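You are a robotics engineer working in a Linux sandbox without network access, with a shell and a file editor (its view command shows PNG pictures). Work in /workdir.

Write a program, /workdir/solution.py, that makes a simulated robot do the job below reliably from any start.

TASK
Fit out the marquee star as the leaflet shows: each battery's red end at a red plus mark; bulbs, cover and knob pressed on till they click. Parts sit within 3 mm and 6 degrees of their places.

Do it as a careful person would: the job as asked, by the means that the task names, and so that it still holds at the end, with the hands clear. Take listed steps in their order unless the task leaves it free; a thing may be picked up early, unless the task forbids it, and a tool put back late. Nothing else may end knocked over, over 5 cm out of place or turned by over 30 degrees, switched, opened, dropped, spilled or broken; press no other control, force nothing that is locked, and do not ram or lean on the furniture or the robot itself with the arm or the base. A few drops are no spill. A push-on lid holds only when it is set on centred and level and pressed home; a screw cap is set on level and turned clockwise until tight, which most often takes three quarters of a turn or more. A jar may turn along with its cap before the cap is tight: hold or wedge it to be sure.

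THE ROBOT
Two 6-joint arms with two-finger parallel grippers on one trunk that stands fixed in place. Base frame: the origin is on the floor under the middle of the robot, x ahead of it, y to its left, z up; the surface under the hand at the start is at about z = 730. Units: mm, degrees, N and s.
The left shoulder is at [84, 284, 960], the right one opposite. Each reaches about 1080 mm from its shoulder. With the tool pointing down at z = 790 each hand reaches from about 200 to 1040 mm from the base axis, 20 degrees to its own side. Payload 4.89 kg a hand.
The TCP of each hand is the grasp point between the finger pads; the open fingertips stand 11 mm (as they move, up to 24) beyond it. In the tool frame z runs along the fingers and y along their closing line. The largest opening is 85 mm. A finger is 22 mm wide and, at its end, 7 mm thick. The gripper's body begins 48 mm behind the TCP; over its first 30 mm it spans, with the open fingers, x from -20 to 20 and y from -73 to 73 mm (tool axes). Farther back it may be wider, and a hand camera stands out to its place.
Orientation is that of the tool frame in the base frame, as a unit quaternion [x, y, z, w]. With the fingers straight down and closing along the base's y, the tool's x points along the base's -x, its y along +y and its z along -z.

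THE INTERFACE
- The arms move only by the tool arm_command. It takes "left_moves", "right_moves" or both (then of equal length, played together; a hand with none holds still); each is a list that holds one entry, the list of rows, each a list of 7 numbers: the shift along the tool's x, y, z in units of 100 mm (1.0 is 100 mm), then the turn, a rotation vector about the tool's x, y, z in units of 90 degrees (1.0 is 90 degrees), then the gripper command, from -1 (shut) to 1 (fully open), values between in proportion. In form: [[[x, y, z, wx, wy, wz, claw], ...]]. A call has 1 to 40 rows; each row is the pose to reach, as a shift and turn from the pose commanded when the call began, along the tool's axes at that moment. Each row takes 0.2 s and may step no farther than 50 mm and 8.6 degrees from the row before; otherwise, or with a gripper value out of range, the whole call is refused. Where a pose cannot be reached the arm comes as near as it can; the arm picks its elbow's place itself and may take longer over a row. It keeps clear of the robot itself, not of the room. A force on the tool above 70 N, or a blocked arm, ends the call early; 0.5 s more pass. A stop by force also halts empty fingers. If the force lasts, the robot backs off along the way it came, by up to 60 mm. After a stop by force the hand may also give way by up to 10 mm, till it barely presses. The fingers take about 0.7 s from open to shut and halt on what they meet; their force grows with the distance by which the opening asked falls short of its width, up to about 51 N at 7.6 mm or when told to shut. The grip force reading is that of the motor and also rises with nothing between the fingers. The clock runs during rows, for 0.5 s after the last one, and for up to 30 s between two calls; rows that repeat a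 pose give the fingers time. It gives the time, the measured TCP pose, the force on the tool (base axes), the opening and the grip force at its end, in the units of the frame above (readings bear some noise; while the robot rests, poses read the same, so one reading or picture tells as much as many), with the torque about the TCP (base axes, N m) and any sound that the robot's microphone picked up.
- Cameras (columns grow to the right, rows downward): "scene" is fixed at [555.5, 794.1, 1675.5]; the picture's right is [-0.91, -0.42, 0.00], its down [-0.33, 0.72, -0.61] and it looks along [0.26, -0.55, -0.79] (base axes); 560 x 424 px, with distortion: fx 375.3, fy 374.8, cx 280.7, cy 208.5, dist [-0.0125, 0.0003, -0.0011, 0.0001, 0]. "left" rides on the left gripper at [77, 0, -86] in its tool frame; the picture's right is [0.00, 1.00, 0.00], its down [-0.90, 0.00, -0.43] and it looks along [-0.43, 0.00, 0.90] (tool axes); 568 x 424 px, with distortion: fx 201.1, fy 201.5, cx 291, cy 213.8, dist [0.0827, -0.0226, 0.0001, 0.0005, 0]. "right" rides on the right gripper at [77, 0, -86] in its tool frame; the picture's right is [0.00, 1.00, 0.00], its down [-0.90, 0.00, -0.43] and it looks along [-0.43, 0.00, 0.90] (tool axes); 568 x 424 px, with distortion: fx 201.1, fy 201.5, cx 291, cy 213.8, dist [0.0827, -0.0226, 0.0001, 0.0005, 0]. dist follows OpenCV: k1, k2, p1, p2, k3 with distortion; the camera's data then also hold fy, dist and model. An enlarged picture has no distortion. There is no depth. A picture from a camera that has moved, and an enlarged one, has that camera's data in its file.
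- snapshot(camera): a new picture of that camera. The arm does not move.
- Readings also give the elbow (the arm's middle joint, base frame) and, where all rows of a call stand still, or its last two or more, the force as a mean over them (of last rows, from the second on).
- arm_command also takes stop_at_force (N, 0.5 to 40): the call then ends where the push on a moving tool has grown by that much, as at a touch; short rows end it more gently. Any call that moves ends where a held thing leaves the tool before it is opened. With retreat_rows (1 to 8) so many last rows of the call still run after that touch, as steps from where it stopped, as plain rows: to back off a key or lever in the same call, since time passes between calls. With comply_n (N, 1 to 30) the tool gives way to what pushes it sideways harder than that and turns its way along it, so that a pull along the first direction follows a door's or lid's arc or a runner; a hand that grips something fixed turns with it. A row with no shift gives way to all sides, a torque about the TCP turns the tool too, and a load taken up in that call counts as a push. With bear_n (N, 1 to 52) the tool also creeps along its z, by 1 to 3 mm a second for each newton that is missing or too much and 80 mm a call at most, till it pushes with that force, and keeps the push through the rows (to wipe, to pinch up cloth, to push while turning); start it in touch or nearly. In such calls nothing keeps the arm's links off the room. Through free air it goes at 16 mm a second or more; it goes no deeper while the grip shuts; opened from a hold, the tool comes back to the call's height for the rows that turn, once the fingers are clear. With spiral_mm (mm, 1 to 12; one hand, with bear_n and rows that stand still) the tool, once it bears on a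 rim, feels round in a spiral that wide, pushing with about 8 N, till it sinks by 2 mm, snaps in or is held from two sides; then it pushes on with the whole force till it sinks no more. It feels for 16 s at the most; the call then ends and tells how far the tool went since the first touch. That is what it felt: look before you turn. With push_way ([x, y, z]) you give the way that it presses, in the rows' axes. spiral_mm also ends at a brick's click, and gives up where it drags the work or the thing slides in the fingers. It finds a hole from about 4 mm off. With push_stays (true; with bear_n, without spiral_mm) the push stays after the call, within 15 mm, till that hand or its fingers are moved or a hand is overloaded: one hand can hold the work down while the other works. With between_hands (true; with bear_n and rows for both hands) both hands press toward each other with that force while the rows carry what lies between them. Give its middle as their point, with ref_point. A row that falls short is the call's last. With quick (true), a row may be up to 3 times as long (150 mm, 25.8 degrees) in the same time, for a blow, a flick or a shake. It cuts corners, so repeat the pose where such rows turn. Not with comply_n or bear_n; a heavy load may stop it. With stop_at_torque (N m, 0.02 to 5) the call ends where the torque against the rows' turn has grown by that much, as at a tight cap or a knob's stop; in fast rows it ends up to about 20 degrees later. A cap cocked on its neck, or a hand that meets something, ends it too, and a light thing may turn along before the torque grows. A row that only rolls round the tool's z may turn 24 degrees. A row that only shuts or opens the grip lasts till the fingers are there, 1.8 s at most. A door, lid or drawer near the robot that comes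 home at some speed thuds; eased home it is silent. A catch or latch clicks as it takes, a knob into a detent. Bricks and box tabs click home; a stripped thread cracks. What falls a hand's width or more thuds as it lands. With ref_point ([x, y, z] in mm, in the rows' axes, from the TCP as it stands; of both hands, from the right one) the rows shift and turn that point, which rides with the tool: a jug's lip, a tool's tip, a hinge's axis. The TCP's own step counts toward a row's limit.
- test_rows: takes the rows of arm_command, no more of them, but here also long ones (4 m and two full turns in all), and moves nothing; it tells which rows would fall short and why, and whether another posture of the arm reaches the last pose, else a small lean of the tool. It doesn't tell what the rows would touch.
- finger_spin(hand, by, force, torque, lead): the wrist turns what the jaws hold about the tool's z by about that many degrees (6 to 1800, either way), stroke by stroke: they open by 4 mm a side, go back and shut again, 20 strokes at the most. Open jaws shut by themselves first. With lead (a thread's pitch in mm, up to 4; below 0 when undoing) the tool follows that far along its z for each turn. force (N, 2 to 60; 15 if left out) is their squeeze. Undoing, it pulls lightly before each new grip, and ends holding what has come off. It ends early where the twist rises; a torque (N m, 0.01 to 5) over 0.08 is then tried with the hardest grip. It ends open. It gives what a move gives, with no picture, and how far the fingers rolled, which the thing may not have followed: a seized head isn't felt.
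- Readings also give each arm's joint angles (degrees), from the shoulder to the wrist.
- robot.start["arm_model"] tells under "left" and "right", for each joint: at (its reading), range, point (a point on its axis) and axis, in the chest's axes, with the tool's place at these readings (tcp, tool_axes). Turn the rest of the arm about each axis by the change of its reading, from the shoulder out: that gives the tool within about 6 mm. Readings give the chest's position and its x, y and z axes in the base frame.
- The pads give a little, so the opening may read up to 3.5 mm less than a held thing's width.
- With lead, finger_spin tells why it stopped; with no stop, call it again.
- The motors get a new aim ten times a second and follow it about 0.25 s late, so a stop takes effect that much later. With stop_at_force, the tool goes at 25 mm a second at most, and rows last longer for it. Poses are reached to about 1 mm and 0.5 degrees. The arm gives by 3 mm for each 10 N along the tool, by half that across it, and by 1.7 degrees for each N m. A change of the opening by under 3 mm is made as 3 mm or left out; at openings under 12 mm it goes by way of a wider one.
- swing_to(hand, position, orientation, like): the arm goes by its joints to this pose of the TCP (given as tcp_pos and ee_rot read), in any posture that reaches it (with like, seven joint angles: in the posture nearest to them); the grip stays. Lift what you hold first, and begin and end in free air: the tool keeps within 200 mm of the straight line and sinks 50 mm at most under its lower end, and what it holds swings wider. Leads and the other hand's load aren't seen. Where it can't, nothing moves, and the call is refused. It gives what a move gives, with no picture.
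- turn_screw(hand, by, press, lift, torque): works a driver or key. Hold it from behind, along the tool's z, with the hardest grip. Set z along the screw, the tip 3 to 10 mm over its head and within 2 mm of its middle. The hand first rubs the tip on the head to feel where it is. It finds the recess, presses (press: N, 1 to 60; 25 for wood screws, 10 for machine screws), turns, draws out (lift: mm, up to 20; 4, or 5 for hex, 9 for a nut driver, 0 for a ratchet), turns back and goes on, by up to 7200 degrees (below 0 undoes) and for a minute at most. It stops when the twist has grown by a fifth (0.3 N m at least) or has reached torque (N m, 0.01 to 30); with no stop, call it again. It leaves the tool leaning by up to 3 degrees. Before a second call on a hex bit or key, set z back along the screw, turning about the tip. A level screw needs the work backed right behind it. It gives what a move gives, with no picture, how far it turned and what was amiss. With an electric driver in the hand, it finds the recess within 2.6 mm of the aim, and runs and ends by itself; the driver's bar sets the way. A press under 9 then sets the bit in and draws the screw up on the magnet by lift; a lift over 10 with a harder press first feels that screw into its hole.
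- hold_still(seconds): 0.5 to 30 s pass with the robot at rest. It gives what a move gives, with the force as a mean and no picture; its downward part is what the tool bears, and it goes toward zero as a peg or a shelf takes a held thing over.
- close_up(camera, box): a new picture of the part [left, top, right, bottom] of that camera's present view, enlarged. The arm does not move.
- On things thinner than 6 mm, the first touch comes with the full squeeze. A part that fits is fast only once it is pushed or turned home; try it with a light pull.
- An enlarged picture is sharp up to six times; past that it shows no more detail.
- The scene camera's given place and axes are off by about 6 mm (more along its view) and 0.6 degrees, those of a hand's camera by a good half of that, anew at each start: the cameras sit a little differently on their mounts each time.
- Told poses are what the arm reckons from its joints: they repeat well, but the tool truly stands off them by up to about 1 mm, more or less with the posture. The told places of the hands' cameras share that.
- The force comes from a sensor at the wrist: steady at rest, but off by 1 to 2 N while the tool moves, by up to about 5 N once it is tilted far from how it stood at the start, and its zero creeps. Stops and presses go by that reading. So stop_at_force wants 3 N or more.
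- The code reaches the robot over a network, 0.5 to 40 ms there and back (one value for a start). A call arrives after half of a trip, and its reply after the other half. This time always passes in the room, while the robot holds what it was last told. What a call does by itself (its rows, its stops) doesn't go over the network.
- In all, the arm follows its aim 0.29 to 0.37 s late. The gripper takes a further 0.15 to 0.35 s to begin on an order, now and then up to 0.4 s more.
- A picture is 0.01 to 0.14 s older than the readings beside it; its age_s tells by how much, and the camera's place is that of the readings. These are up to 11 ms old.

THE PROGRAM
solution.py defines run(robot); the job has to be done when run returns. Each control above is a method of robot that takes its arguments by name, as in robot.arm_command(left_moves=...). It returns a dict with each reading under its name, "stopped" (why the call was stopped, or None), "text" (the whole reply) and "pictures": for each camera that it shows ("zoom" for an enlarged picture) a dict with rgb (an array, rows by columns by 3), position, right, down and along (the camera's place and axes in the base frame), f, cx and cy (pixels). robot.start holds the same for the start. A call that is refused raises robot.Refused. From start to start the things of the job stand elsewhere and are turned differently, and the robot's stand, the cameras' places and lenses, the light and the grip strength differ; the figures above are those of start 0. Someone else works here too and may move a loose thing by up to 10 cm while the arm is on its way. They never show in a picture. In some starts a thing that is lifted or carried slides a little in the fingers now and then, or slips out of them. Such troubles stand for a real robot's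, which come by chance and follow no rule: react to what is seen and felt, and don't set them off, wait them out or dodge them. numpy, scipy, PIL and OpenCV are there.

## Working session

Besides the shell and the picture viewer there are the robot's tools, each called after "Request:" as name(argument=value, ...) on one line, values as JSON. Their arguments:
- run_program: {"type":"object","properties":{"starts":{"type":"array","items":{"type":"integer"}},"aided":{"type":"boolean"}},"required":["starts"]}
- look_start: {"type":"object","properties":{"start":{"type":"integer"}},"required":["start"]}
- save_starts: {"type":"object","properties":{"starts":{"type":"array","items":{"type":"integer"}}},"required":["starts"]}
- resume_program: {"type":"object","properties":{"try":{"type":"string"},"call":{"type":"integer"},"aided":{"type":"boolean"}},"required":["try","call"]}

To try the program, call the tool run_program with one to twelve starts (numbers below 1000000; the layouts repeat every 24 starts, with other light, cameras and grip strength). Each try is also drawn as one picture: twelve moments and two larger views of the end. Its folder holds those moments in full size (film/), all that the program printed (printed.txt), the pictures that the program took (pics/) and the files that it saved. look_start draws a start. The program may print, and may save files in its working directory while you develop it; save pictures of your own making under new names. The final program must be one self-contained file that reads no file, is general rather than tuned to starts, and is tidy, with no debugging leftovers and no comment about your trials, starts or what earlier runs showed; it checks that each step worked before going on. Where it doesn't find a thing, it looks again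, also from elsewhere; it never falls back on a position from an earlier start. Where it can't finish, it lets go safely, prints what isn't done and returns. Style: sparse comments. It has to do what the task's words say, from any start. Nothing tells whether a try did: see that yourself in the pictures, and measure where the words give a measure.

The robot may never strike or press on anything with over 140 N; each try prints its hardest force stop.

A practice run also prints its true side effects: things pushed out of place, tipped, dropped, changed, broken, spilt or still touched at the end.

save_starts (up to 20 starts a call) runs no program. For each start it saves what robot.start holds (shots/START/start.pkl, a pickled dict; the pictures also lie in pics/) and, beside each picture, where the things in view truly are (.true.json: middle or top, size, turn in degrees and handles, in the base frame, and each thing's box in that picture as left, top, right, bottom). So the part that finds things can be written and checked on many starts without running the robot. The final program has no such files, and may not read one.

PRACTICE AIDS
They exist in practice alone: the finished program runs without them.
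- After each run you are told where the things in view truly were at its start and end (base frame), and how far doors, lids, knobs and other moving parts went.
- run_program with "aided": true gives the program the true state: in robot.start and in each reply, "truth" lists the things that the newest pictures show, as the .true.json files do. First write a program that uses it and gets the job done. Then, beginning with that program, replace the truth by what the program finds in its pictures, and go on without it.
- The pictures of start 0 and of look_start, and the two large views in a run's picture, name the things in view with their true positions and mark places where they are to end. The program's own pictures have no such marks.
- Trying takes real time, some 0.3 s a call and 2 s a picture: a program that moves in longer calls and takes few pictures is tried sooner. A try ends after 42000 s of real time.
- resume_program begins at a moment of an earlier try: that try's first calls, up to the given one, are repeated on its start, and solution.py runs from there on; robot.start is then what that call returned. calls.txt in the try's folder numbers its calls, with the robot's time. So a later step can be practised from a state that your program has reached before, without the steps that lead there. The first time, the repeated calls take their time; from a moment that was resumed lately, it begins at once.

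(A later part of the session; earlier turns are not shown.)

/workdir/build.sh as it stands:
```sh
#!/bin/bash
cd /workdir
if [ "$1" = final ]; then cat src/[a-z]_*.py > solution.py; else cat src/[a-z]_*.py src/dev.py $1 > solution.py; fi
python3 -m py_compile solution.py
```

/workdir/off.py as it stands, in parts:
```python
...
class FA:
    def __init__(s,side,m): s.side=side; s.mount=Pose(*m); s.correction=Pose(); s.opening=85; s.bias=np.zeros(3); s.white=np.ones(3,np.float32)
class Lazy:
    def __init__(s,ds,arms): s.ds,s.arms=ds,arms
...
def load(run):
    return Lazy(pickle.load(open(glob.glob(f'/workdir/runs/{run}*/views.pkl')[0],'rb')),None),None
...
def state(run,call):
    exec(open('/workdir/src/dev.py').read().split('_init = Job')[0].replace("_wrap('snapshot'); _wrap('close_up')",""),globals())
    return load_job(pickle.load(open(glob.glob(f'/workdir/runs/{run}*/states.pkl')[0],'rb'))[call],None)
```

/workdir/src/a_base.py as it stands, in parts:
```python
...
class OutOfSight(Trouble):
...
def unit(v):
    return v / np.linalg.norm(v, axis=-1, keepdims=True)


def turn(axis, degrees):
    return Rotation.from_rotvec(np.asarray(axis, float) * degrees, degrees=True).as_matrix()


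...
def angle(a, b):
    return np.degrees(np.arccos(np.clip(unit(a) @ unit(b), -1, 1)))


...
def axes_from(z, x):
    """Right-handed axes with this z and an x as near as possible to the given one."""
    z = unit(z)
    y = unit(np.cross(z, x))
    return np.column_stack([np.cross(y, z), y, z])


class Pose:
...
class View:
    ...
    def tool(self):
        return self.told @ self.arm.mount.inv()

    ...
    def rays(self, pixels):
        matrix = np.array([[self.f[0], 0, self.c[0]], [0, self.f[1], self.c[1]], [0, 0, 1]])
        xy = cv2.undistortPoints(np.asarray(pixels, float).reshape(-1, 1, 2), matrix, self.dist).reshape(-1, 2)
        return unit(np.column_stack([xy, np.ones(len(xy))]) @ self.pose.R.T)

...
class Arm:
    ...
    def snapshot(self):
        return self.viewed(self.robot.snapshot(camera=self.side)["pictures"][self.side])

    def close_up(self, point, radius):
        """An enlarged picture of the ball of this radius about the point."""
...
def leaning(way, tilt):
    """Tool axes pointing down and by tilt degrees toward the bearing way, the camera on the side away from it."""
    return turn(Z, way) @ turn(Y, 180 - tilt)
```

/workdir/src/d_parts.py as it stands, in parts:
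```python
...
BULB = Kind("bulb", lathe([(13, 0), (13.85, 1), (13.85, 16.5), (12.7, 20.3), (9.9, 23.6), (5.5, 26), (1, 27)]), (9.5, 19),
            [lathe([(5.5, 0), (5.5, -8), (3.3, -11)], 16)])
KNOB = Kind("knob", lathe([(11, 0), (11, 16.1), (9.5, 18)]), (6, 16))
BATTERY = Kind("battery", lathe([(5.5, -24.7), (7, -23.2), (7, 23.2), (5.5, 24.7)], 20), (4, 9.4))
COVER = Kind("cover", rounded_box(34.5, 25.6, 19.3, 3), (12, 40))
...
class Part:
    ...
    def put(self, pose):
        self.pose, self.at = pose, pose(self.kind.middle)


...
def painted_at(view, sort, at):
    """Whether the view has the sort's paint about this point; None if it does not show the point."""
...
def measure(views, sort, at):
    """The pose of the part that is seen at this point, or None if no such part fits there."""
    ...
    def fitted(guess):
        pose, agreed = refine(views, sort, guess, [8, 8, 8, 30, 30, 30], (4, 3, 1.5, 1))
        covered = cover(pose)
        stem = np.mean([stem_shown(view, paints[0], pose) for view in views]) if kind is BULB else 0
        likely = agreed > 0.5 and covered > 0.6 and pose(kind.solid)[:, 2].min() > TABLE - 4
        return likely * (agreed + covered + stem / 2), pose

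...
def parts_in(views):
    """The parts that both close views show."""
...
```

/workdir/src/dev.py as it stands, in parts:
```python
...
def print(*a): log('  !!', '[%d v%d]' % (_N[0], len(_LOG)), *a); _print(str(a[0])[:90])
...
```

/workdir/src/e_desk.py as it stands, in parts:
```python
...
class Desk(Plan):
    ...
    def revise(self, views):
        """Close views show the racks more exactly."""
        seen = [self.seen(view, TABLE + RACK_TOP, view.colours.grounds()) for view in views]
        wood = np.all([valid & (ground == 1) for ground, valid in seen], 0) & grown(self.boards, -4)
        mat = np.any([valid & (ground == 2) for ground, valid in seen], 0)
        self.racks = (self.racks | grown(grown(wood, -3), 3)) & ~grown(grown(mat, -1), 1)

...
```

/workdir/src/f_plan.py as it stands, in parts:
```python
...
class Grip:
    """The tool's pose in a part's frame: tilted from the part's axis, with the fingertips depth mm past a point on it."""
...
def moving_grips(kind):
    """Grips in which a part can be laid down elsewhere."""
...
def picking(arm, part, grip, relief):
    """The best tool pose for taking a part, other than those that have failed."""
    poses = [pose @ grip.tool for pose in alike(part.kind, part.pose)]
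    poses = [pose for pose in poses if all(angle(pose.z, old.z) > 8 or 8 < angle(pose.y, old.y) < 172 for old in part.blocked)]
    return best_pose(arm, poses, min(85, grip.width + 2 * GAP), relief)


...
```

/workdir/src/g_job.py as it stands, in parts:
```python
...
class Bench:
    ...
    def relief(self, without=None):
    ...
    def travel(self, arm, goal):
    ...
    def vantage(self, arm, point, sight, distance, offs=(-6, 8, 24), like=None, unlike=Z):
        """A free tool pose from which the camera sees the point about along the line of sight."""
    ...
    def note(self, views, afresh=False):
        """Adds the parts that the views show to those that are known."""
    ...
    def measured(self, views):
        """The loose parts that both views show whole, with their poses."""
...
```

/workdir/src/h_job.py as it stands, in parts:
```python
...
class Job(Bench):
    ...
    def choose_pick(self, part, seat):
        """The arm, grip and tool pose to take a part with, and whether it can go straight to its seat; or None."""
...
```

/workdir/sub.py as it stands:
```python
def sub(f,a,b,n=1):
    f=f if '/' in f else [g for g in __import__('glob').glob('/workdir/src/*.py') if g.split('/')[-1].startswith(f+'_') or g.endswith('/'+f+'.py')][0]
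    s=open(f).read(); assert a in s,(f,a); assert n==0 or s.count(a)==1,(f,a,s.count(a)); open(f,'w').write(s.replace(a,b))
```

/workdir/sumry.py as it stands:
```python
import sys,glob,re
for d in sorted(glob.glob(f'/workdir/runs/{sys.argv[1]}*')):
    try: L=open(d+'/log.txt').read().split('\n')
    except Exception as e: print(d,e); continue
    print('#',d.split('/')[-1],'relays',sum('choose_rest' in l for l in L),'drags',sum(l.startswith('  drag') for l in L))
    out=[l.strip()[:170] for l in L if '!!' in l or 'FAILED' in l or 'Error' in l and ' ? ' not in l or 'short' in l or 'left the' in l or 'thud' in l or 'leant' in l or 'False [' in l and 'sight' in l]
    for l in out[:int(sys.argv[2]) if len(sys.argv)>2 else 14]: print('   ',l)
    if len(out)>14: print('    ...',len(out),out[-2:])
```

```bash
cd /workdir && cat > /tmp/e.py <<'E'
from sub import sub
sub('d','''            if kind is BULB:
                fits.append(fitted(fits[-1][1] @ Pose(19 * Z, turn(X, 180))))
''','')
sub('d','''(10 if kind is BULB else 4)''','''(12 if kind is BULB else 4)''')
sub('d','''    score, pose = max(fits, key=lambda fit: fit[0])
''','''    fits.sort(key=lambda fit: -fit[0])
    flipped = [fitted(pose @ Pose(19 * Z, turn(X, 180))) for _, pose in fits[:2] if kind is BULB]
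    score, pose = max(fits + flipped, key=lambda fit: fit[0])
''')
sub('g','''like=None, unlike=Z):''','''like=None, unlike=()):''')
sub('g','''and angle(ray, unlike) > 16:''','''and all(angle(ray, other) > 16 for other in unlike):''')
sub('g','''        if not spots:
            self.parts.remove(part)
            self.note([arm.snapshot()])
            for other in self.parts:
                if other.sort == part.sort and np.linalg.norm(other.at - part.at) < 25:
                    other.failures = part.failures + 1
            return False
''','''        if not spots:
            part.failures += 1
            if not painted_at(views[0], part.sort, part.at):
                self.parts.remove(part)
                self.note([arm.snapshot()])
            elif part.failures > 3:
                self.set_aside(part)
            return False
''')
sub('g','''        first = unit(part.at - views[0].pose.p)
        self.travel(arm, self.vantage(arm, part.at, turn(side, 32) @ first, 185, unlike=first))
        views.append(arm.close_up(part.at, radius))
        self.desk.revise(views)
        found = self.measured(views)
        same = min((p for p in found if p.sort == part.sort), key=lambda p: np.linalg.norm(p.at - part.at), default=None)
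''','''        rays = []
        for axis in (side, np.cross(side, Z)):
            rays.append(unit(part.at - views[-1].pose.p))
            self.travel(arm, self.vantage(arm, part.at, turn(axis, 32) @ rays[0], 185, unlike=rays))
            views = [views[0], arm.close_up(part.at, radius)]
            self.desk.revise(views)
            found = self.measured(views)
            same = min((p for p in found if p.sort == part.sort), key=lambda p: np.linalg.norm(p.at - part.at), default=None)
            if same:
                break
''')
sub('g','''                    self.sought.failures += 1
                    self.parts.remove(self.sought)
                    self.decoys.append(self.sought)
''','''                    self.sought.failures += 1
                    self.set_aside(self.sought)
''')
sub('g','''    def inspect(self, part):''','''    def set_aside(self, part):
        self.parts.remove(part)
        self.decoys.append(part)

    def inspect(self, part):''')
sub('f','''    def __init__(self, width, height, tilt, depth, flip=False, cost=0.0, spin=0):
        R = leaning(spin, tilt) @ turn(Z, 180 * flip)''','''    def __init__(self, width, height, tilt, depth, roll=0, cost=0.0, spin=0):
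        R = leaning(spin, tilt) @ turn(Z, roll)''')
sub('f','''/ 12, flip, abs(tilt - 90) / 4) for tilt in (90, 78, 102) for flip in (0, 1)]''','''/ 12, roll, abs(tilt - 90) / 4) for tilt in (90, 78, 102) for roll in (0, 180)]''')
sub('f','''/ 15, flip, (5.5''','''/ 15, roll, (5.5''')
sub('f','''for depth in (5.5, 3) for flip in (0, 1)]''','''for depth in (5.5, 3) for roll in (0, 180)]''')
sub('f','''    return across + from_top + [Grip(width, low, 145, deep, flip, 1) for flip in (0, 1)]''',
'''    from_below = [Grip(width, low, 145, deep, roll, 1) for roll in (0, 180)]
    ends = kind.solid[:, 2]
    by_ends = [Grip(np.ptp(ends), (ends.min() + ends.max()) / 2, 90, depth, roll, cost)
               for depth, cost in ((6, 1.5), (3.5, 2.5)) for roll in (90, 270)]
    return across + from_top + from_below + by_ends''')
sub('f','''    R = axes_from(held.z * (1, 0, 1), Z if kind is BATTERY else np.cross(Y, held.z))
    if kind is COVER:
        R = min((R @ turn(Z, spin) for spin in (0, 90, 180, 270)), key=lambda R: angle(R[:, 0], held.x))
    return Pose(held(kind.middle) * (1, 0, 1) - R @ kind.middle, R)''','''    if abs(held.z[1]) > 0.7:
        R = axes_from(held.z * Y, Z)
    else:
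        R = axes_from(held.z * (1, 0, 1), Z if kind is BATTERY else np.cross(Y, held.z))
    if kind is COVER:
        R = min((R @ turn(Z, spin) for spin in (0, 90, 180, 270)), key=lambda R: angle(R[:, 0], held.x))
    across = (kind.solid - kind.middle) @ R[1]
    return Pose(held(kind.middle) * (1, 0, 1) - R @ kind.middle - (across.min() + across.max()) / 2 * Y, R)''')
E
PYTHONPATH=. python3 /tmp/e.py; ./build.sh;  cat > /tmp/k.py <<'E'
from off import *
import time
vs,_=load('031_start10')
for i in (0,12,20,24,28,32):
    views=vs[i:i+2]
    for p in parts_in(views):
        pose=measure(views,p.sort,p.at); print(i,pose and (pose(BULB.middle),pose.z))
job=state('031_start10',691)
for paint,i in (('purple',0),('purple',28),('green',55)):
    views=vs[i:i+2]; p=[p for p in parts_in(views) if p.paints[0]==paint][0]; p.put(measure(views,p.sort,p.at))
    job.parts=[q for q in job.parts if q.sort!=p.sort]+[p]; job.decoys=[q for q in job.decoys if q.sort!=p.sort]
    seat=[s for s in job.seats if s.sort==p.sort and not s.done][0]
    t=time.time(); r=job.choose_pick(p,seat); print(paint,p.at,r and (r[0].side,r[1].width,r[2].z,r[2].y,r[3]),time.time()-t)
    rel=job.relief(without=p)
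    for g in moving_grips(BULB):
        b=picking(job.arms[paint!='green'],p,g,rel)
        if b and b[1]>-20: print('    ',g.width,g.tool.z,round(b[0],1),round(b[1],1),b[2].z)
E
./py /tmp/k.py
```

```text
0 (array([1033.33, -269.95,  742.61]), array([ 0.47,  0.01, -0.88]))
12 (array([1057.9 , -212.17,  742.45]), array([ 0.45,  0.04, -0.89]))
20 (array([1058.04, -211.92,  742.13]), array([ 0.47,  0.06, -0.88]))
24 (array([1057.99, -211.86,  742.21]), array([ 0.47,  0.04, -0.88]))
28 (array([1058.57, -210.62,  742.39]), array([ 0.49,  0.07, -0.87]))
32 (array([1058.35, -211.4 ,  742.25]), array([ 0.47,  0.05, -0.88]))
purple [1033.33 -269.95  742.61] ('right', 27.5, array([ 0.79,  0.36, -0.5 ]), array([ 0.54, -0.79,  0.28]), False) 0.19831395149230957
     27.5 [0.57 0.   0.82] 1.8 -0.2 [ 0.79  0.36 -0.5 ]
     27.5 [0.57 0.   0.82] 7.7 -5.8 [ 0.63  0.51 -0.59]
purple [1058.57 -210.62  742.39] None 0.17209672927856445
     27.5 [0.57 0.   0.82] 7.3 -5.4 [ 0.67  0.52 -0.52]
green [996.   468.86 751.99] ('left', np.float64(38.0), array([ 0.4 ,  0.05, -0.91]), array([-0.09,  1.  ,  0.01]), False) 0.1725766658782959
     27.5 [1. 0. 0.] 21.8 -19.7 [ 0.21  0.03 -0.98]
     27.5 [1. 0. 0.] 21.8 -19.7 [ 0.21  0.03 -0.98]
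     27.5 [1. 0. 0.] 15.3 -13.6 [ 0.21  0.03 -0.98]
     27.5 [1. 0. 0.] 15.3 -13.6 [ 0.21  0.03 -0.98]
     27.5 [ 0.94  0.   -0.34] 21.8 -19.3 [ 0.16  0.37 -0.91]
     27.5 [ 0.94  0.   -0.34] 21.8 -19.3 [ 0.16  0.37 -0.91]
     27.5 [0.94 0.   0.34] 20.8 -18.7 [ 0.23 -0.31 -0.92]
     27.5 [0.94 0.   0.34] 20.8 -18.7 [ 0.23 -0.31 -0.92]
     38.0 [1. 0. 0.] -3.1 3.0 [ 0.4   0.05 -0.91]
     38.0 [1. 0. 0.] -3.1 3.0 [ 0.4   0.05 -0.91]
```

```bash
cd /workdir && cat > /tmp/e.py <<'E'
from sub import sub
sub('f','''[Grip(width, low, 145, deep, roll, 1) for roll in (0, 180)]''','''[Grip(width, low, tilt, deep, roll, cost) for tilt, cost in ((145, 1), (160, 2.5)) for roll in (0, 180)]''')
sub('h','''        # The tilts at which it may be let go, each with the one at which it comes to rest.
        stances = {COVER: [(0, 0)], KNOB: [(0, 0), (90, 90)], BULB: [(90, 90), (65, 90), (108, 90)], BATTERY: [(90, 90)]}[kind]
''','')
sub('h','''range(0, 360, 20), stances)''','''range(0, 360, 20), STANCES[kind])''')
sub('f','''

class Seat:''','''# The tilts at which a part may be let go on the table, each with the one at which it comes to rest.
STANCES = {BULB: [(90, 90), (65, 90), (108, 90)], KNOB: [(0, 0), (90, 90), (108, 90)], BATTERY: [(90, 90)], COVER: [(0, 0)]}


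class Seat:''')
E
PYTHONPATH=. python3 /tmp/e.py; ./build.sh; ./py /tmp/k.py | grep -v "^     \|^[0-9]"; echo "024_start10 523" > resume.txt
```

```text
purple [1033.33 -269.95  742.61] ('right', 27.5, array([ 0.74,  0.09, -0.67]), array([-0.21,  0.97, -0.1 ]), False) 0.1894083023071289
purple [1058.57 -210.62  742.39] ('right', 27.5, array([ 0.74,  0.17, -0.65]), array([ 0.31, -0.94,  0.1 ]), False) 0.17593646049499512
green [996.   468.86 751.99] ('left', np.float64(38.0), array([ 0.4 ,  0.05, -0.91]), array([-0.09,  1.  ,  0.01]), False) 0.16782546043395996
```

Request:
resume_program(try="024_start10", call=523)

```text
start 10: the program ran to its end; ended at 1347 s after 217 calls; force stops 0; side effects: none; picture: runs/032_start10/film.png
truly, at the start (base frame, mm): marquee star middle [880.0, 114.0, 747.0], turned -91.0 degrees; star battery middle [774.0, -141.0, 750.0], turned -89.0 degrees; star battery middle [776.0, -246.0, 750.0], turned -89.0 degrees; marquee bulb middle [861.0, -316.0, 753.0], turned 106.0 degrees; marquee bulb middle [915.0, 444.0, 753.0], turned 147.0 degrees; marquee bulb middle [824.0, -165.0, 753.0], turned 45.0 degrees; marquee bulb middle [915.0, 517.0, 753.0], turned -57.0 degrees; marquee bulb middle [1051.0, -133.0, 744.0], turned -73.0 degrees; marquee bulb middle [812.0, 482.0, 753.0], turned 117.0 degrees; marquee bulb middle [891.0, -263.0, 753.0], turned -149.0 degrees; marquee bulb middle [995.0, 475.0, 753.0], turned 6.0 degrees; marquee bulb middle [1030.0, -269.0, 748.0], turned 97.0 degrees; marquee bulb middle [835.0, 406.0, 753.0], turned 109.0 degrees; marquee bulb middle [1010.0, 382.0, 753.0], turned -2.0 degrees; battery cover middle [765.0, 319.0, 748.0], turned -82.0 degrees; dimmer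 knob middle [764.0, 427.0, 748.0], turned -6.0 degrees
truly, at the end (base frame, mm): marquee star middle [879.0, 114.0, 747.0], turned -91.0 degrees; marquee bulb middle [891.0, 114.0, 761.0], turned 90.0 degrees; marquee bulb middle [991.0, 113.0, 761.0], turned 90.0 degrees; marquee bulb middle [906.0, 66.0, 761.0], turned 112.0 degrees; marquee bulb middle [851.0, 85.0, 761.0], turned 116.0 degrees; marquee bulb middle [811.0, 174.0, 761.0], turned 76.0 degrees; marquee bulb middle [923.0, 209.0, 761.0], turned 54.0 degrees; marquee bulb middle [941.0, 113.0, 761.0], turned 102.0 degrees; marquee bulb middle [921.0, 19.0, 761.0], turned 178.0 degrees; marquee bulb middle [810.0, 56.0, 761.0], turned -8.0 degrees; marquee bulb middle [851.0, 144.0, 761.0], turned 102.0 degrees; marquee bulb middle [907.0, 161.0, 761.0], turned 139.0 degrees; battery cover middle [752.0, 151.0, 762.0], turned -91.0 degrees; dimmer knob middle [751.0, 61.0, 761.0], turned 41.0 degrees
The star is fitted out.
real 448 cpu 34 views 46
```

```bash
cd /workdir
grep -v "^    \[" runs/032_start10/log.txt | cut -c1-170 | head -40
```

```text
== outer purple bulb [call 523, view 0]
  choose_pick v2 [1034. -270.  743.] [ 0.48  0.02 -0.87] ('right', False, array([ 0.75,  0.03, -0.66]), np.float64(-1.4), np.float64(8.4))
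  pick v3 [1.2 0.6 0.3] 94.6 28.4
  choose_rest v3 [ 804. -287.  768.] [ 0.14 -0.78 -0.61] -6.1
  check_hold v4 [-0.   0.1 -0.4  0.  -0.3 -0. ] 82.6 28.1
  choose_pick v6 [ 813. -302.  753.] [ 0.08 -1.    0.01] ('right', True, array([-0.07,  0.81, -0.58]), np.float64(-6.5), np.float64(6.2))
  pick v7 [ 0.1 -0.3  0. ] 100.0 28.1
  check_hold v8 [0.  0.1 0.  0.  0.1 0. ] 100.0 28.1
  track_star v9 [-0.1  0.   0.3 -0.1] 82.9 277
== outer green bulb [call 566, view 9]
  choose_pick v11 [996. 469. 752.] [ 0.11 -0.99 -0.02] ('left', False, array([ 0.58,  0.08, -0.81]), np.float64(1.9), np.float64(3.0))
  pick v12 [0.3 0.2 0.1] 74.6 38.1
  choose_rest v12 [905. 609. 761.] [-0. -0. -1.] -8.9
  check_hold v13 [-1.   0.  -0.4  0.   0.5  0. ] 98.5 38.1
  choose_pick v15 [888. 607. 744.] [-0.18 -0.98 -0.04] ('left', False, array([ 0.01,  0.04, -1.  ]), np.float64(-2.3), np.float64(17.0))
  pick v16 [ 0.  -0.4 -0. ] 100.0 27.5
  choose_rest v16 [889. 609. 763.] [-0. -0. -1.] -9.7
  check_hold v17 [ 0.1  0.   0.2  0.   0.2 -0. ] 100.0 27.5
  choose_pick v19 [884. 605. 743.] [-0.19 -0.98 -0.03] ('left', True, array([ 0.16,  0.82, -0.55]), np.float64(-4.4), np.float64(4.9))
  pick v20 [0.  0.5 0. ] 100.0 28.1
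  check_hold v21 [ 0.4  0.   0.1  0.  -0.5 -0. ] 100.0 28.1
  track_star v22 [-0.8 -0.3  0.3  0.3] 82.1 248
== far battery [call 627, view 22]
  choose_pick v24 [ 775. -141.  750.] [ 0.02 -1.   -0.01] ('right', True, array([-0.  ,  0.01, -1.  ]), np.float64(-6.8), np.float64(17.0))
  pick v25 [ 0. -0.  0.] 100.0 13.6
  check_hold v26 [ 0.3  0.  -0.  -0.  -0.3 -0. ] 100.0 13.6
  track_star v27 [ 0.9  0.1  0.3 -0.3] 95.5 190
== near battery [call 651, view 27]
  choose_pick v29 [ 777. -246.  750.] [ 0.02 -1.   -0.  ] ('right', True, array([-0.,  0., -1.]), np.float64(-7.4), np.float64(17.0))
  pick v30 [-0.1 -0.1  0. ] 100.0 13.6
  check_hold v31 [ 0.3  0.1  0.1 -0.  -0.6  0. ] 100.0 13.6
  track_star v32 [-0.3  0.1  0.   0. ] 97.2 141
== knob [call 675, view 32]
  choose_pick v34 [764. 426. 748.] [ 0.01 -0.01  1.  ] ('left', True, array([ 0.27, -0.31, -0.91]), np.float64(-6.7), np.float64(6.8))
  pick v35 [ 0.   0.5 -0. ] 100.0 21.9
  check_hold v36 [ 0.2  0.  -0.  -0.  -0.3  0. ] 100.0 21.9
  track_star v37 [-0.3  0.3 -0.   0.1] 74.7 148
== cover [call 699, view 37]
  choose_pick v39 [765. 318. 749.] [0.01 0.   1.  ] ('left', True, array([-0.01, -0.  , -1.  ]), np.float64(-7.8), np.float64(17.0))
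  pick v40 [ 0.4 -0.7  0.2] 100.0 50.8
```

Request:
run_program(starts=[11,12,13,14,15,16,17,18])

```text
start 11: the program ran to its end; ended at 1103 s after 577 calls; force stops 0; side effects: none; picture: runs/033_start11/film.png
truly, at the start (base frame, mm): marquee star middle [799.0, 100.0, 747.0], turned -90.0 degrees; star battery middle [699.0, -145.0, 750.0], turned -90.0 degrees; star battery middle [699.0, -250.0, 750.0], turned -90.0 degrees; marquee bulb middle [837.0, -314.0, 753.0], turned 53.0 degrees; marquee bulb middle [760.0, 465.0, 753.0], turned -86.0 degrees; marquee bulb middle [785.0, -135.0, 758.0], turned -90.0 degrees; marquee bulb middle [952.0, 429.0, 744.0], turned 153.0 degrees; marquee bulb middle [869.0, -79.0, 753.0], turned -74.0 degrees; marquee bulb middle [785.0, 410.0, 758.0], turned -90.0 degrees; marquee bulb middle [771.0, -261.0, 753.0], turned -167.0 degrees; marquee bulb middle [858.0, 572.0, 744.0], turned -120.0 degrees; marquee bulb middle [984.0, -244.0, 744.0], turned 52.0 degrees; marquee bulb middle [785.0, 335.0, 758.0], turned -90.0 degrees; marquee bulb middle [951.0, 337.0, 744.0], turned -94.0 degrees; battery cover middle [664.0, 286.0, 747.0], turned -11.0 degrees; dimmer knob middle [641.0, 411.0, 748.0], turned 135.0 degrees
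truly, at the end (base frame, mm): marquee star middle [799.0, 100.0, 747.0], turned -90.0 degrees; marquee bulb middle [811.0, 100.0, 761.0], turned 64.0 degrees; marquee bulb middle [911.0, 100.0, 761.0], turned 89.0 degrees; marquee bulb middle [827.0, 52.0, 761.0], turned 53.0 degrees; marquee bulb middle [771.0, 71.0, 761.0], turned 89.0 degrees; marquee bulb middle [771.0, 130.0, 761.0], turned 89.0 degrees; marquee bulb middle [827.0, 148.0, 761.0], turned -140.0 degrees; marquee bulb middle [861.0, 100.0, 761.0], turned 89.0 degrees; marquee bulb middle [842.0, 5.0, 761.0], turned 100.0 degrees; marquee bulb middle [730.0, 41.0, 761.0], turned -140.0 degrees; marquee bulb middle [730.0, 159.0, 761.0], turned -102.0 degrees; marquee bulb middle [842.0, 195.0, 761.0], turned 79.0 degrees; battery cover middle [671.0, 135.0, 762.0], turned -90.0 degrees; dimmer knob middle [671.0, 45.0, 761.0], turned 122.0 degrees
The star is fitted out.
real 1292 cpu 128 views 130

start 12: the program ran to its end; ended at 1187 s after 630 calls; force stops 0; side effects: none; picture: runs/033_start12/film.png
truly, at the start (base frame, mm): marquee star middle [792.0, 152.0, 747.0], turned -91.0 degrees; star battery middle [688.0, -95.0, 750.0], turned -85.0 degrees; star battery middle [698.0, -200.0, 750.0], turned -85.0 degrees; marquee bulb middle [671.0, -281.0, 753.0], turned 77.0 degrees; marquee bulb middle [753.0, 533.0, 753.0], turned 24.0 degrees; marquee bulb middle [744.0, -113.0, 753.0], turned -167.0 degrees; marquee bulb middle [941.0, 521.0, 744.0], turned 8.0 degrees; marquee bulb middle [883.0, -85.0, 753.0], turned -14.0 degrees; marquee bulb middle [814.0, 485.0, 753.0], turned -17.0 degrees; marquee bulb middle [755.0, -166.0, 753.0], turned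 -100.0 degrees; marquee bulb middle [983.0, 476.0, 745.0], turned -120.0 degrees; marquee bulb middle [915.0, -212.0, 753.0], turned -48.0 degrees; marquee bulb middle [809.0, 412.0, 754.0], turned 91.0 degrees; marquee bulb middle [906.0, 358.0, 753.0], turned -143.0 degrees; battery cover middle [656.0, 480.0, 748.0], turned 127.0 degrees; dimmer knob middle [622.0, 369.0, 739.0], turned 7.0 degrees
truly, at the end (base frame, mm): marquee star middle [791.0, 152.0, 747.0], turned -91.0 degrees; marquee bulb middle [804.0, 151.0, 761.0], turned 90.0 degrees; marquee bulb middle [904.0, 149.0, 761.0], turned -18.0 degrees; marquee bulb middle [818.0, 103.0, 761.0], turned 124.0 degrees; marquee bulb middle [722.0, 94.0, 761.0], turned 53.0 degrees; marquee bulb middle [764.0, 182.0, 761.0], turned 90.0 degrees; marquee bulb middle [837.0, 246.0, 761.0], turned 55.0 degrees; marquee bulb middle [854.0, 150.0, 761.0], turned 104.0 degrees; marquee bulb middle [833.0, 55.0, 761.0], turned -67.0 degrees; marquee bulb middle [763.0, 123.0, 761.0], turned 88.0 degrees; marquee bulb middle [724.0, 212.0, 761.0], turned 123.0 degrees; marquee bulb middle [820.0, 198.0, 761.0], turned 113.0 degrees; battery cover middle [665.0, 189.0, 762.0], turned 89.0 degrees; dimmer knob middle [663.0, 99.0, 761.0], turned 4.0 degrees; left bulb board middle [780.0, 460.0, 739.0], turned -90.0 degrees
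near battery: stopped in row 5 (right hand): the held thing left the tool; the commanded p
The star is fitted out.
real 1397 cpu 135 views 144

start 13: the program ran to its end; ended at 1437 s after 741 calls; force stops 0; side effects: none; picture: runs/033_start13/film.png
truly, at the start (base frame, mm): marquee star middle [849.0, 100.0, 747.0], turned -90.0 degrees; star battery middle [734.0, -176.0, 750.0], turned -83.0 degrees; star battery middle [748.0, -281.0, 750.0], turned -83.0 degrees; marquee bulb middle [759.0, -393.0, 744.0], turned 67.0 degrees; marquee bulb middle [770.0, 331.0, 753.0], turned 127.0 degrees; marquee bulb middle [827.0, -263.0, 753.0], turned 1.0 degrees; marquee bulb middle [967.0, 421.0, 753.0], turned -56.0 degrees; marquee bulb middle [926.0, -135.0, 753.0], turned -179.0 degrees; marquee bulb middle [778.0, 480.0, 753.0], turned 171.0 degrees; marquee bulb middle [855.0, -203.0, 753.0], turned 92.0 degrees; marquee bulb middle [1033.0, 483.0, 744.0], turned 113.0 degrees; marquee bulb middle [938.0, -247.0, 753.0], turned 95.0 degrees; marquee bulb middle [885.0, 382.0, 753.0], turned 145.0 degrees; marquee bulb middle [1074.0, 324.0, 744.0], turned -20.0 degrees; battery cover middle [706.0, 493.0, 748.0], turned 1.0 degrees; dimmer knob middle [761.0, 282.0, 748.0], turned 170.0 degrees
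truly, at the end (base frame, mm): marquee star middle [850.0, 99.0, 747.0], turned -90.0 degrees; marquee bulb middle [862.0, 99.0, 761.0], turned 141.0 degrees; marquee bulb middle [912.0, 99.0, 761.0], turned 90.0 degrees; marquee bulb middle [877.0, 52.0, 761.0], turned 128.0 degrees; marquee bulb middle [822.0, 70.0, 761.0], turned 90.0 degrees; marquee bulb middle [822.0, 129.0, 761.0], turned 28.0 degrees; marquee bulb middle [878.0, 147.0, 761.0], turned 161.0 degrees; marquee bulb middle [962.0, 99.0, 761.0], turned 114.0 degrees; marquee bulb middle [893.0, 4.0, 761.0], turned -131.0 degrees; marquee bulb middle [781.0, 41.0, 761.0], turned -137.0 degrees; marquee bulb middle [781.0, 159.0, 761.0], turned 126.0 degrees; marquee bulb middle [893.0, 194.0, 761.0], turned 79.0 degrees; battery cover middle [722.0, 135.0, 762.0], turned 90.0 degrees; dimmer knob middle [722.0, 45.0, 761.0], turned 75.0 degrees
The star is fitted out.
real 1585 cpu 138 views 161

start 14: the program ran to its end; ended at 1172 s after 606 calls; force stops 0; side effects: none; picture: runs/033_start14/film.png
truly, at the start (base frame, mm): marquee star middle [799.0, 50.0, 747.0], turned -90.0 degrees; star battery middle [685.0, -204.0, 750.0], turned -87.0 degrees; star battery middle [691.0, -309.0, 750.0], turned -87.0 degrees; marquee bulb middle [732.0, -369.0, 753.0], turned -87.0 degrees; marquee bulb middle [706.0, 428.0, 753.0], turned 88.0 degrees; marquee bulb middle [726.0, -260.0, 753.0], turned 53.0 degrees; marquee bulb middle [979.0, 464.0, 744.0], turned -10.0 degrees; marquee bulb middle [950.0, -152.0, 744.0], turned -27.0 degrees; marquee bulb middle [749.0, 400.0, 753.0], turned -105.0 degrees; marquee bulb middle [729.0, -311.0, 753.0], turned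 -168.0 degrees; marquee bulb middle [662.0, 517.0, 744.0], turned 27.0 degrees; marquee bulb middle [941.0, -374.0, 744.0], turned 107.0 degrees; marquee bulb middle [818.0, 390.0, 753.0], turned 133.0 degrees; marquee bulb middle [930.0, 320.0, 745.0], turned -80.0 degrees; battery cover middle [678.0, 229.0, 748.0], turned 0.0 degrees; dimmer knob middle [636.0, 385.0, 748.0], turned -146.0 degrees
truly, at the end (base frame, mm): marquee star middle [800.0, 50.0, 747.0], turned -90.0 degrees; marquee bulb middle [812.0, 50.0, 761.0], turned 91.0 degrees; marquee bulb middle [912.0, 50.0, 761.0], turned 91.0 degrees; marquee bulb middle [828.0, 2.0, 761.0], turned 127.0 degrees; marquee bulb middle [731.0, -9.0, 761.0], turned -23.0 degrees; marquee bulb middle [772.0, 79.0, 761.0], turned 90.0 degrees; marquee bulb middle [843.0, 145.0, 761.0], turned 54.0 degrees; marquee bulb middle [862.0, 50.0, 761.0], turned 90.0 degrees; marquee bulb middle [843.0, -45.0, 761.0], turned 75.0 degrees; marquee bulb middle [772.0, 21.0, 761.0], turned -13.0 degrees; marquee bulb middle [731.0, 109.0, 761.0], turned 125.0 degrees; marquee bulb middle [828.0, 98.0, 761.0], turned 125.0 degrees; battery cover middle [672.0, 85.0, 762.0], turned 90.0 degrees; dimmer knob middle [672.0, -5.0, 761.0], turned 157.0 degrees
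The star is fitted out.
real 1531 cpu 152 views 138

start 15: the program ran to its end; ended at 1086 s after 553 calls; force stops 0; side effects: none; picture: runs/033_start15/film.png
truly, at the start (base frame, mm): marquee star middle [801.0, 50.0, 747.0], turned -92.0 degrees; star battery middle [678.0, -237.0, 750.0], turned -85.0 degrees; star battery middle [686.0, -341.0, 750.0], turned -85.0 degrees; marquee bulb middle [650.0, -401.0, 753.0], turned 93.0 degrees; marquee bulb middle [829.0, 406.0, 753.0], turned 21.0 degrees; marquee bulb middle [732.0, -332.0, 753.0], turned -171.0 degrees; marquee bulb middle [992.0, 498.0, 744.0], turned 20.0 degrees; marquee bulb middle [894.0, -181.0, 753.0], turned 13.0 degrees; marquee bulb middle [730.0, 433.0, 753.0], turned 78.0 degrees; marquee bulb middle [798.0, -273.0, 753.0], turned -31.0 degrees; marquee bulb middle [867.0, 493.0, 753.0], turned -107.0 degrees; marquee bulb middle [930.0, -345.0, 744.0], turned 50.0 degrees; marquee bulb middle [785.0, 285.0, 758.0], turned -90.0 degrees; marquee bulb middle [900.0, 258.0, 753.0], turned -55.0 degrees; battery cover middle [688.0, 288.0, 748.0], turned -89.0 degrees; dimmer knob middle [627.0, 296.0, 739.0], turned 118.0 degrees
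truly, at the end (base frame, mm): marquee star middle [801.0, 50.0, 747.0], turned -92.0 degrees; marquee bulb middle [814.0, 50.0, 761.0], turned 90.0 degrees; marquee bulb middle [914.0, 47.0, 761.0], turned 124.0 degrees; marquee bulb middle [828.0, 2.0, 761.0], turned 127.0 degrees; marquee bulb middle [731.0, -6.0, 761.0], turned -97.0 degrees; marquee bulb middle [735.0, 111.0, 761.0], turned 126.0 degrees; marquee bulb middle [848.0, 144.0, 761.0], turned 53.0 degrees; marquee bulb middle [864.0, 48.0, 761.0], turned 90.0 degrees; marquee bulb middle [842.0, -46.0, 761.0], turned 127.0 degrees; marquee bulb middle [773.0, 22.0, 761.0], turned 116.0 degrees; marquee bulb middle [774.0, 80.0, 761.0], turned -152.0 degrees; marquee bulb middle [831.0, 97.0, 761.0], turned 127.0 degrees; battery cover middle [675.0, 89.0, 762.0], turned -92.0 degrees; dimmer knob middle [672.0, -1.0, 761.0], turned 117.0 degrees
The star is fitted out.
real 1423 cpu 123 views 125

start 16: the program ran to its end; ended at 1057 s after 558 calls; force stops 0; side effects: none; picture: runs/033_start16/film.png
truly, at the start (base frame, mm): marquee star middle [792.0, 62.0, 747.0], turned -91.0 degrees; star battery middle [699.0, -195.0, 750.0], turned -90.0 degrees; star battery middle [699.0, -300.0, 750.0], turned -90.0 degrees; marquee bulb middle [897.0, -425.0, 744.0], turned -6.0 degrees; marquee bulb middle [759.0, 437.0, 753.0], turned -32.0 degrees; marquee bulb middle [828.0, -182.0, 753.0], turned -91.0 degrees; marquee bulb middle [710.0, 486.0, 753.0], turned 179.0 degrees; marquee bulb middle [931.0, -89.0, 744.0], turned 102.0 degrees; marquee bulb middle [822.0, 403.0, 753.0], turned 110.0 degrees; marquee bulb middle [789.0, -330.0, 753.0], turned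 -48.0 degrees; marquee bulb middle [867.0, 532.0, 744.0], turned 0.0 degrees; marquee bulb middle [915.0, -314.0, 753.0], turned 77.0 degrees; marquee bulb middle [781.0, 288.0, 758.0], turned -94.0 degrees; marquee bulb middle [865.0, 248.0, 753.0], turned -94.0 degrees; battery cover middle [660.0, 396.0, 748.0], turned -161.0 degrees; dimmer knob middle [642.0, 269.0, 748.0], turned -127.0 degrees
truly, at the end (base frame, mm): marquee star middle [792.0, 62.0, 747.0], turned -91.0 degrees; marquee bulb middle [805.0, 62.0, 761.0], turned 90.0 degrees; marquee bulb middle [855.0, 61.0, 761.0], turned 129.0 degrees; marquee bulb middle [820.0, 14.0, 761.0], turned 136.0 degrees; marquee bulb middle [723.0, 4.0, 761.0], turned 43.0 degrees; marquee bulb middle [765.0, 91.0, 761.0], turned -166.0 degrees; marquee bulb middle [836.0, 157.0, 761.0], turned 56.0 degrees; marquee bulb middle [905.0, 61.0, 761.0], turned 102.0 degrees; marquee bulb middle [835.0, -34.0, 761.0], turned 111.0 degrees; marquee bulb middle [764.0, 33.0, 761.0], turned 90.0 degrees; marquee bulb middle [724.0, 121.0, 761.0], turned -130.0 degrees; marquee bulb middle [821.0, 109.0, 761.0], turned 152.0 degrees; battery cover middle [665.0, 98.0, 762.0], turned -90.0 degrees; dimmer knob middle [664.0, 8.0, 761.0], turned -158.0 degrees
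The star is fitted out.
real 1469 cpu 116 views 128

start 17: the program ran to its end; ended at 1307 s after 665 calls; force stops 0; side effects: none; picture: runs/033_start17/film.png
truly, at the start (base frame, mm): marquee star middle [881.0, 97.0, 747.0], turned -93.0 degrees; star battery middle [799.0, -145.0, 750.0], turned -90.0 degrees; star battery middle [799.0, -250.0, 750.0], turned -90.0 degrees; marquee bulb middle [883.0, -301.0, 753.0], turned 164.0 degrees; marquee bulb middle [822.0, 427.0, 753.0], turned -3.0 degrees; marquee bulb middle [840.0, -250.0, 753.0], turned 118.0 degrees; marquee bulb middle [916.0, 573.0, 744.0], turned -24.0 degrees; marquee bulb middle [1041.0, -178.0, 744.0], turned 128.0 degrees; marquee bulb middle [937.0, 458.0, 753.0], turned -59.0 degrees; marquee bulb middle [914.0, -157.0, 754.0], turned 94.0 degrees; marquee bulb middle [1032.0, 435.0, 753.0], turned -25.0 degrees; marquee bulb middle [998.0, -247.0, 753.0], turned 19.0 degrees; marquee bulb middle [880.0, 366.0, 753.0], turned 177.0 degrees; marquee bulb middle [997.0, 310.0, 753.0], turned 130.0 degrees; battery cover middle [790.0, 344.0, 748.0], turned -35.0 degrees; dimmer knob middle [840.0, 279.0, 748.0], turned -69.0 degrees
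truly, at the end (base frame, mm): marquee star middle [882.0, 97.0, 747.0], turned -93.0 degrees; marquee bulb middle [894.0, 97.0, 761.0], turned 90.0 degrees; marquee bulb middle [994.0, 91.0, 761.0], turned 80.0 degrees; marquee bulb middle [920.0, 0.0, 761.0], turned 89.0 degrees; marquee bulb middle [810.0, 43.0, 761.0], turned 116.0 degrees; marquee bulb middle [817.0, 160.0, 761.0], turned 111.0 degrees; marquee bulb middle [931.0, 190.0, 761.0], turned 54.0 degrees; marquee bulb middle [944.0, 94.0, 761.0], turned 91.0 degrees; marquee bulb middle [907.0, 48.0, 761.0], turned 100.0 degrees; marquee bulb middle [852.0, 70.0, 761.0], turned 12.0 degrees; marquee bulb middle [856.0, 128.0, 761.0], turned 115.0 degrees; marquee bulb middle [912.0, 143.0, 761.0], turned 126.0 degrees; battery cover middle [757.0, 140.0, 762.0], turned -94.0 degrees; dimmer knob middle [751.0, 50.0, 761.0], turned -79.0 degrees
inner green bulb: it is not where it was
near battery: stopped in row 6 (right hand): the held thing left the tool; the commanded p
The star is fitted out.
real 1425 cpu 129 views 152

start 18: the program ran to its end; ended at 1284 s after 660 calls; force stops 0; side effects: none; picture: runs/033_start18/film.png
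truly, at the start (base frame, mm): marquee star middle [782.0, 99.0, 747.0], turned -96.0 degrees; star battery middle [697.0, -142.0, 750.0], turned -91.0 degrees; star battery middle [696.0, -247.0, 750.0], turned -91.0 degrees; marquee bulb middle [860.0, -411.0, 744.0], turned 21.0 degrees; marquee bulb middle [730.0, 458.0, 753.0], turned -25.0 degrees; marquee bulb middle [772.0, -248.0, 753.0], turned -72.0 degrees; marquee bulb middle [622.0, 426.0, 744.0], turned 120.0 degrees; marquee bulb middle [906.0, -181.0, 753.0], turned 84.0 degrees; marquee bulb middle [811.0, 398.0, 753.0], turned 95.0 degrees; marquee bulb middle [738.0, -187.0, 753.0], turned 127.0 degrees; marquee bulb middle [863.0, 573.0, 744.0], turned 133.0 degrees; marquee bulb middle [893.0, -240.0, 753.0], turned 111.0 degrees; marquee bulb middle [833.0, 338.0, 753.0], turned 147.0 degrees; marquee bulb middle [982.0, 344.0, 744.0], turned 177.0 degrees; battery cover middle [700.0, 360.0, 748.0], turned -90.0 degrees; dimmer knob middle [625.0, 345.0, 741.0], turned 88.0 degrees
truly, at the end (base frame, mm): marquee star middle [783.0, 99.0, 747.0], turned -96.0 degrees; marquee bulb middle [795.0, 98.0, 761.0], turned -90.0 degrees; marquee bulb middle [894.0, 87.0, 761.0], turned -18.0 degrees; marquee bulb middle [805.0, 49.0, 761.0], turned 151.0 degrees; marquee bulb middle [708.0, 48.0, 761.0], turned 44.0 degrees; marquee bulb middle [721.0, 165.0, 761.0], turned 114.0 degrees; marquee bulb middle [816.0, 143.0, 761.0], turned 126.0 degrees; marquee bulb middle [845.0, 92.0, 761.0], turned 90.0 degrees; marquee bulb middle [815.0, 0.0, 761.0], turned 102.0 degrees; marquee bulb middle [752.0, 73.0, 761.0], turned 65.0 degrees; marquee bulb middle [758.0, 131.0, 761.0], turned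 90.0 degrees; marquee bulb middle [836.0, 189.0, 761.0], turned -117.0 degrees; battery cover middle [660.0, 148.0, 762.0], turned -97.0 degrees; dimmer knob middle [650.0, 58.0, 761.0], turned -161.0 degrees
The star is fitted out.
real 1446 cpu 145 views 160
```

```bash
cd /workdir && python3 sumry.py 033 | head -120 && wc -l src/*
```

```text
# 033_start11 relays 8 drags 0
    !! [577 v130] The star is fitted out.
    !! [577 v130] real 1292 cpu 128 views 130
# 033_start12 relays 9 drags 1
    [518] t=1008 pick ['stopped in row 5 (right hand): the held thing left the tool; the commanded pose is now the measured one']
    !! [518 v120] near battery: stopped in row 5 (right hand): the held thing left the tool; the commanded pose is now the measured one
    !! [630 v144] The star is fitted out.
    !! [630 v144] real 1397 cpu 135 views 144
# 033_start13 relays 12 drags 0
    inspect v87 FAILED ('blue',) [ 733. -169.  751.]
    inspect v88 FAILED ('blue',) [ 746. -273.  751.]
    inspect v89 FAILED ('blue',) [ 733. -169.  751.]
    inspect v90 FAILED ('blue',) [ 746. -273.  751.]
    !! [741 v161] The star is fitted out.
    !! [741 v161] real 1585 cpu 138 views 161
# 033_start14 relays 11 drags 0
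    !! [606 v138] The star is fitted out.
    !! [606 v138] real 1531 cpu 152 views 138
# 033_start15 relays 7 drags 0
    inspect v73 FAILED ('blue',) [ 678. -229.  751.]
    !! [553 v125] The star is fitted out.
    !! [553 v125] real 1423 cpu 123 views 125
# 033_start16 relays 8 drags 0
    !! [558 v128] The star is fitted out.
    !! [558 v128] real 1469 cpu 116 views 128
# 033_start17 relays 11 drags 1
    [269] t=552 pick ['heard: thud']
    !! [270 v67] inner green bulb: it is not where it was
    [569] t=1143 set_in ['heard: thud', 'stopped in row 6 (right hand): the held thing left the tool; the commanded pose is now the measured one']
    !! [569 v131] near battery: stopped in row 6 (right hand): the held thing left the tool; the commanded pose is now the measured one
    !! [665 v152] The star is fitted out.
    !! [665 v152] real 1425 cpu 129 views 152
# 033_start18 relays 10 drags 0
    inspect v77 FAILED ('blue',) [ 694. -244.  751.]
    inspect v78 FAILED ('blue',) [ 694. -244.  751.]
    inspect v79 FAILED ('blue',) [ 694. -244.  751.]
    inspect v80 FAILED ('blue',) [ 694. -244.  751.]
    inspect v87 FAILED ('blue',) [ 696. -137.  751.]
    inspect v88 FAILED ('blue',) [ 696. -137.  751.]
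    inspect v89 FAILED ('blue',) [ 696. -137.  751.]
    inspect v90 FAILED ('blue',) [ 696. -137.  751.]
    !! [660 v160] The star is fitted out.
    !! [660 v160] real 1446 cpu 145 views 160
  277 src/a_base.py
  132 src/b_outline.py
  127 src/c_star.py
  238 src/d_parts.py
  118 src/dev.py
  153 src/e_desk.py
  161 src/f_plan.py
  328 src/g_job.py
  332 src/h_job.py
 1866 total
```

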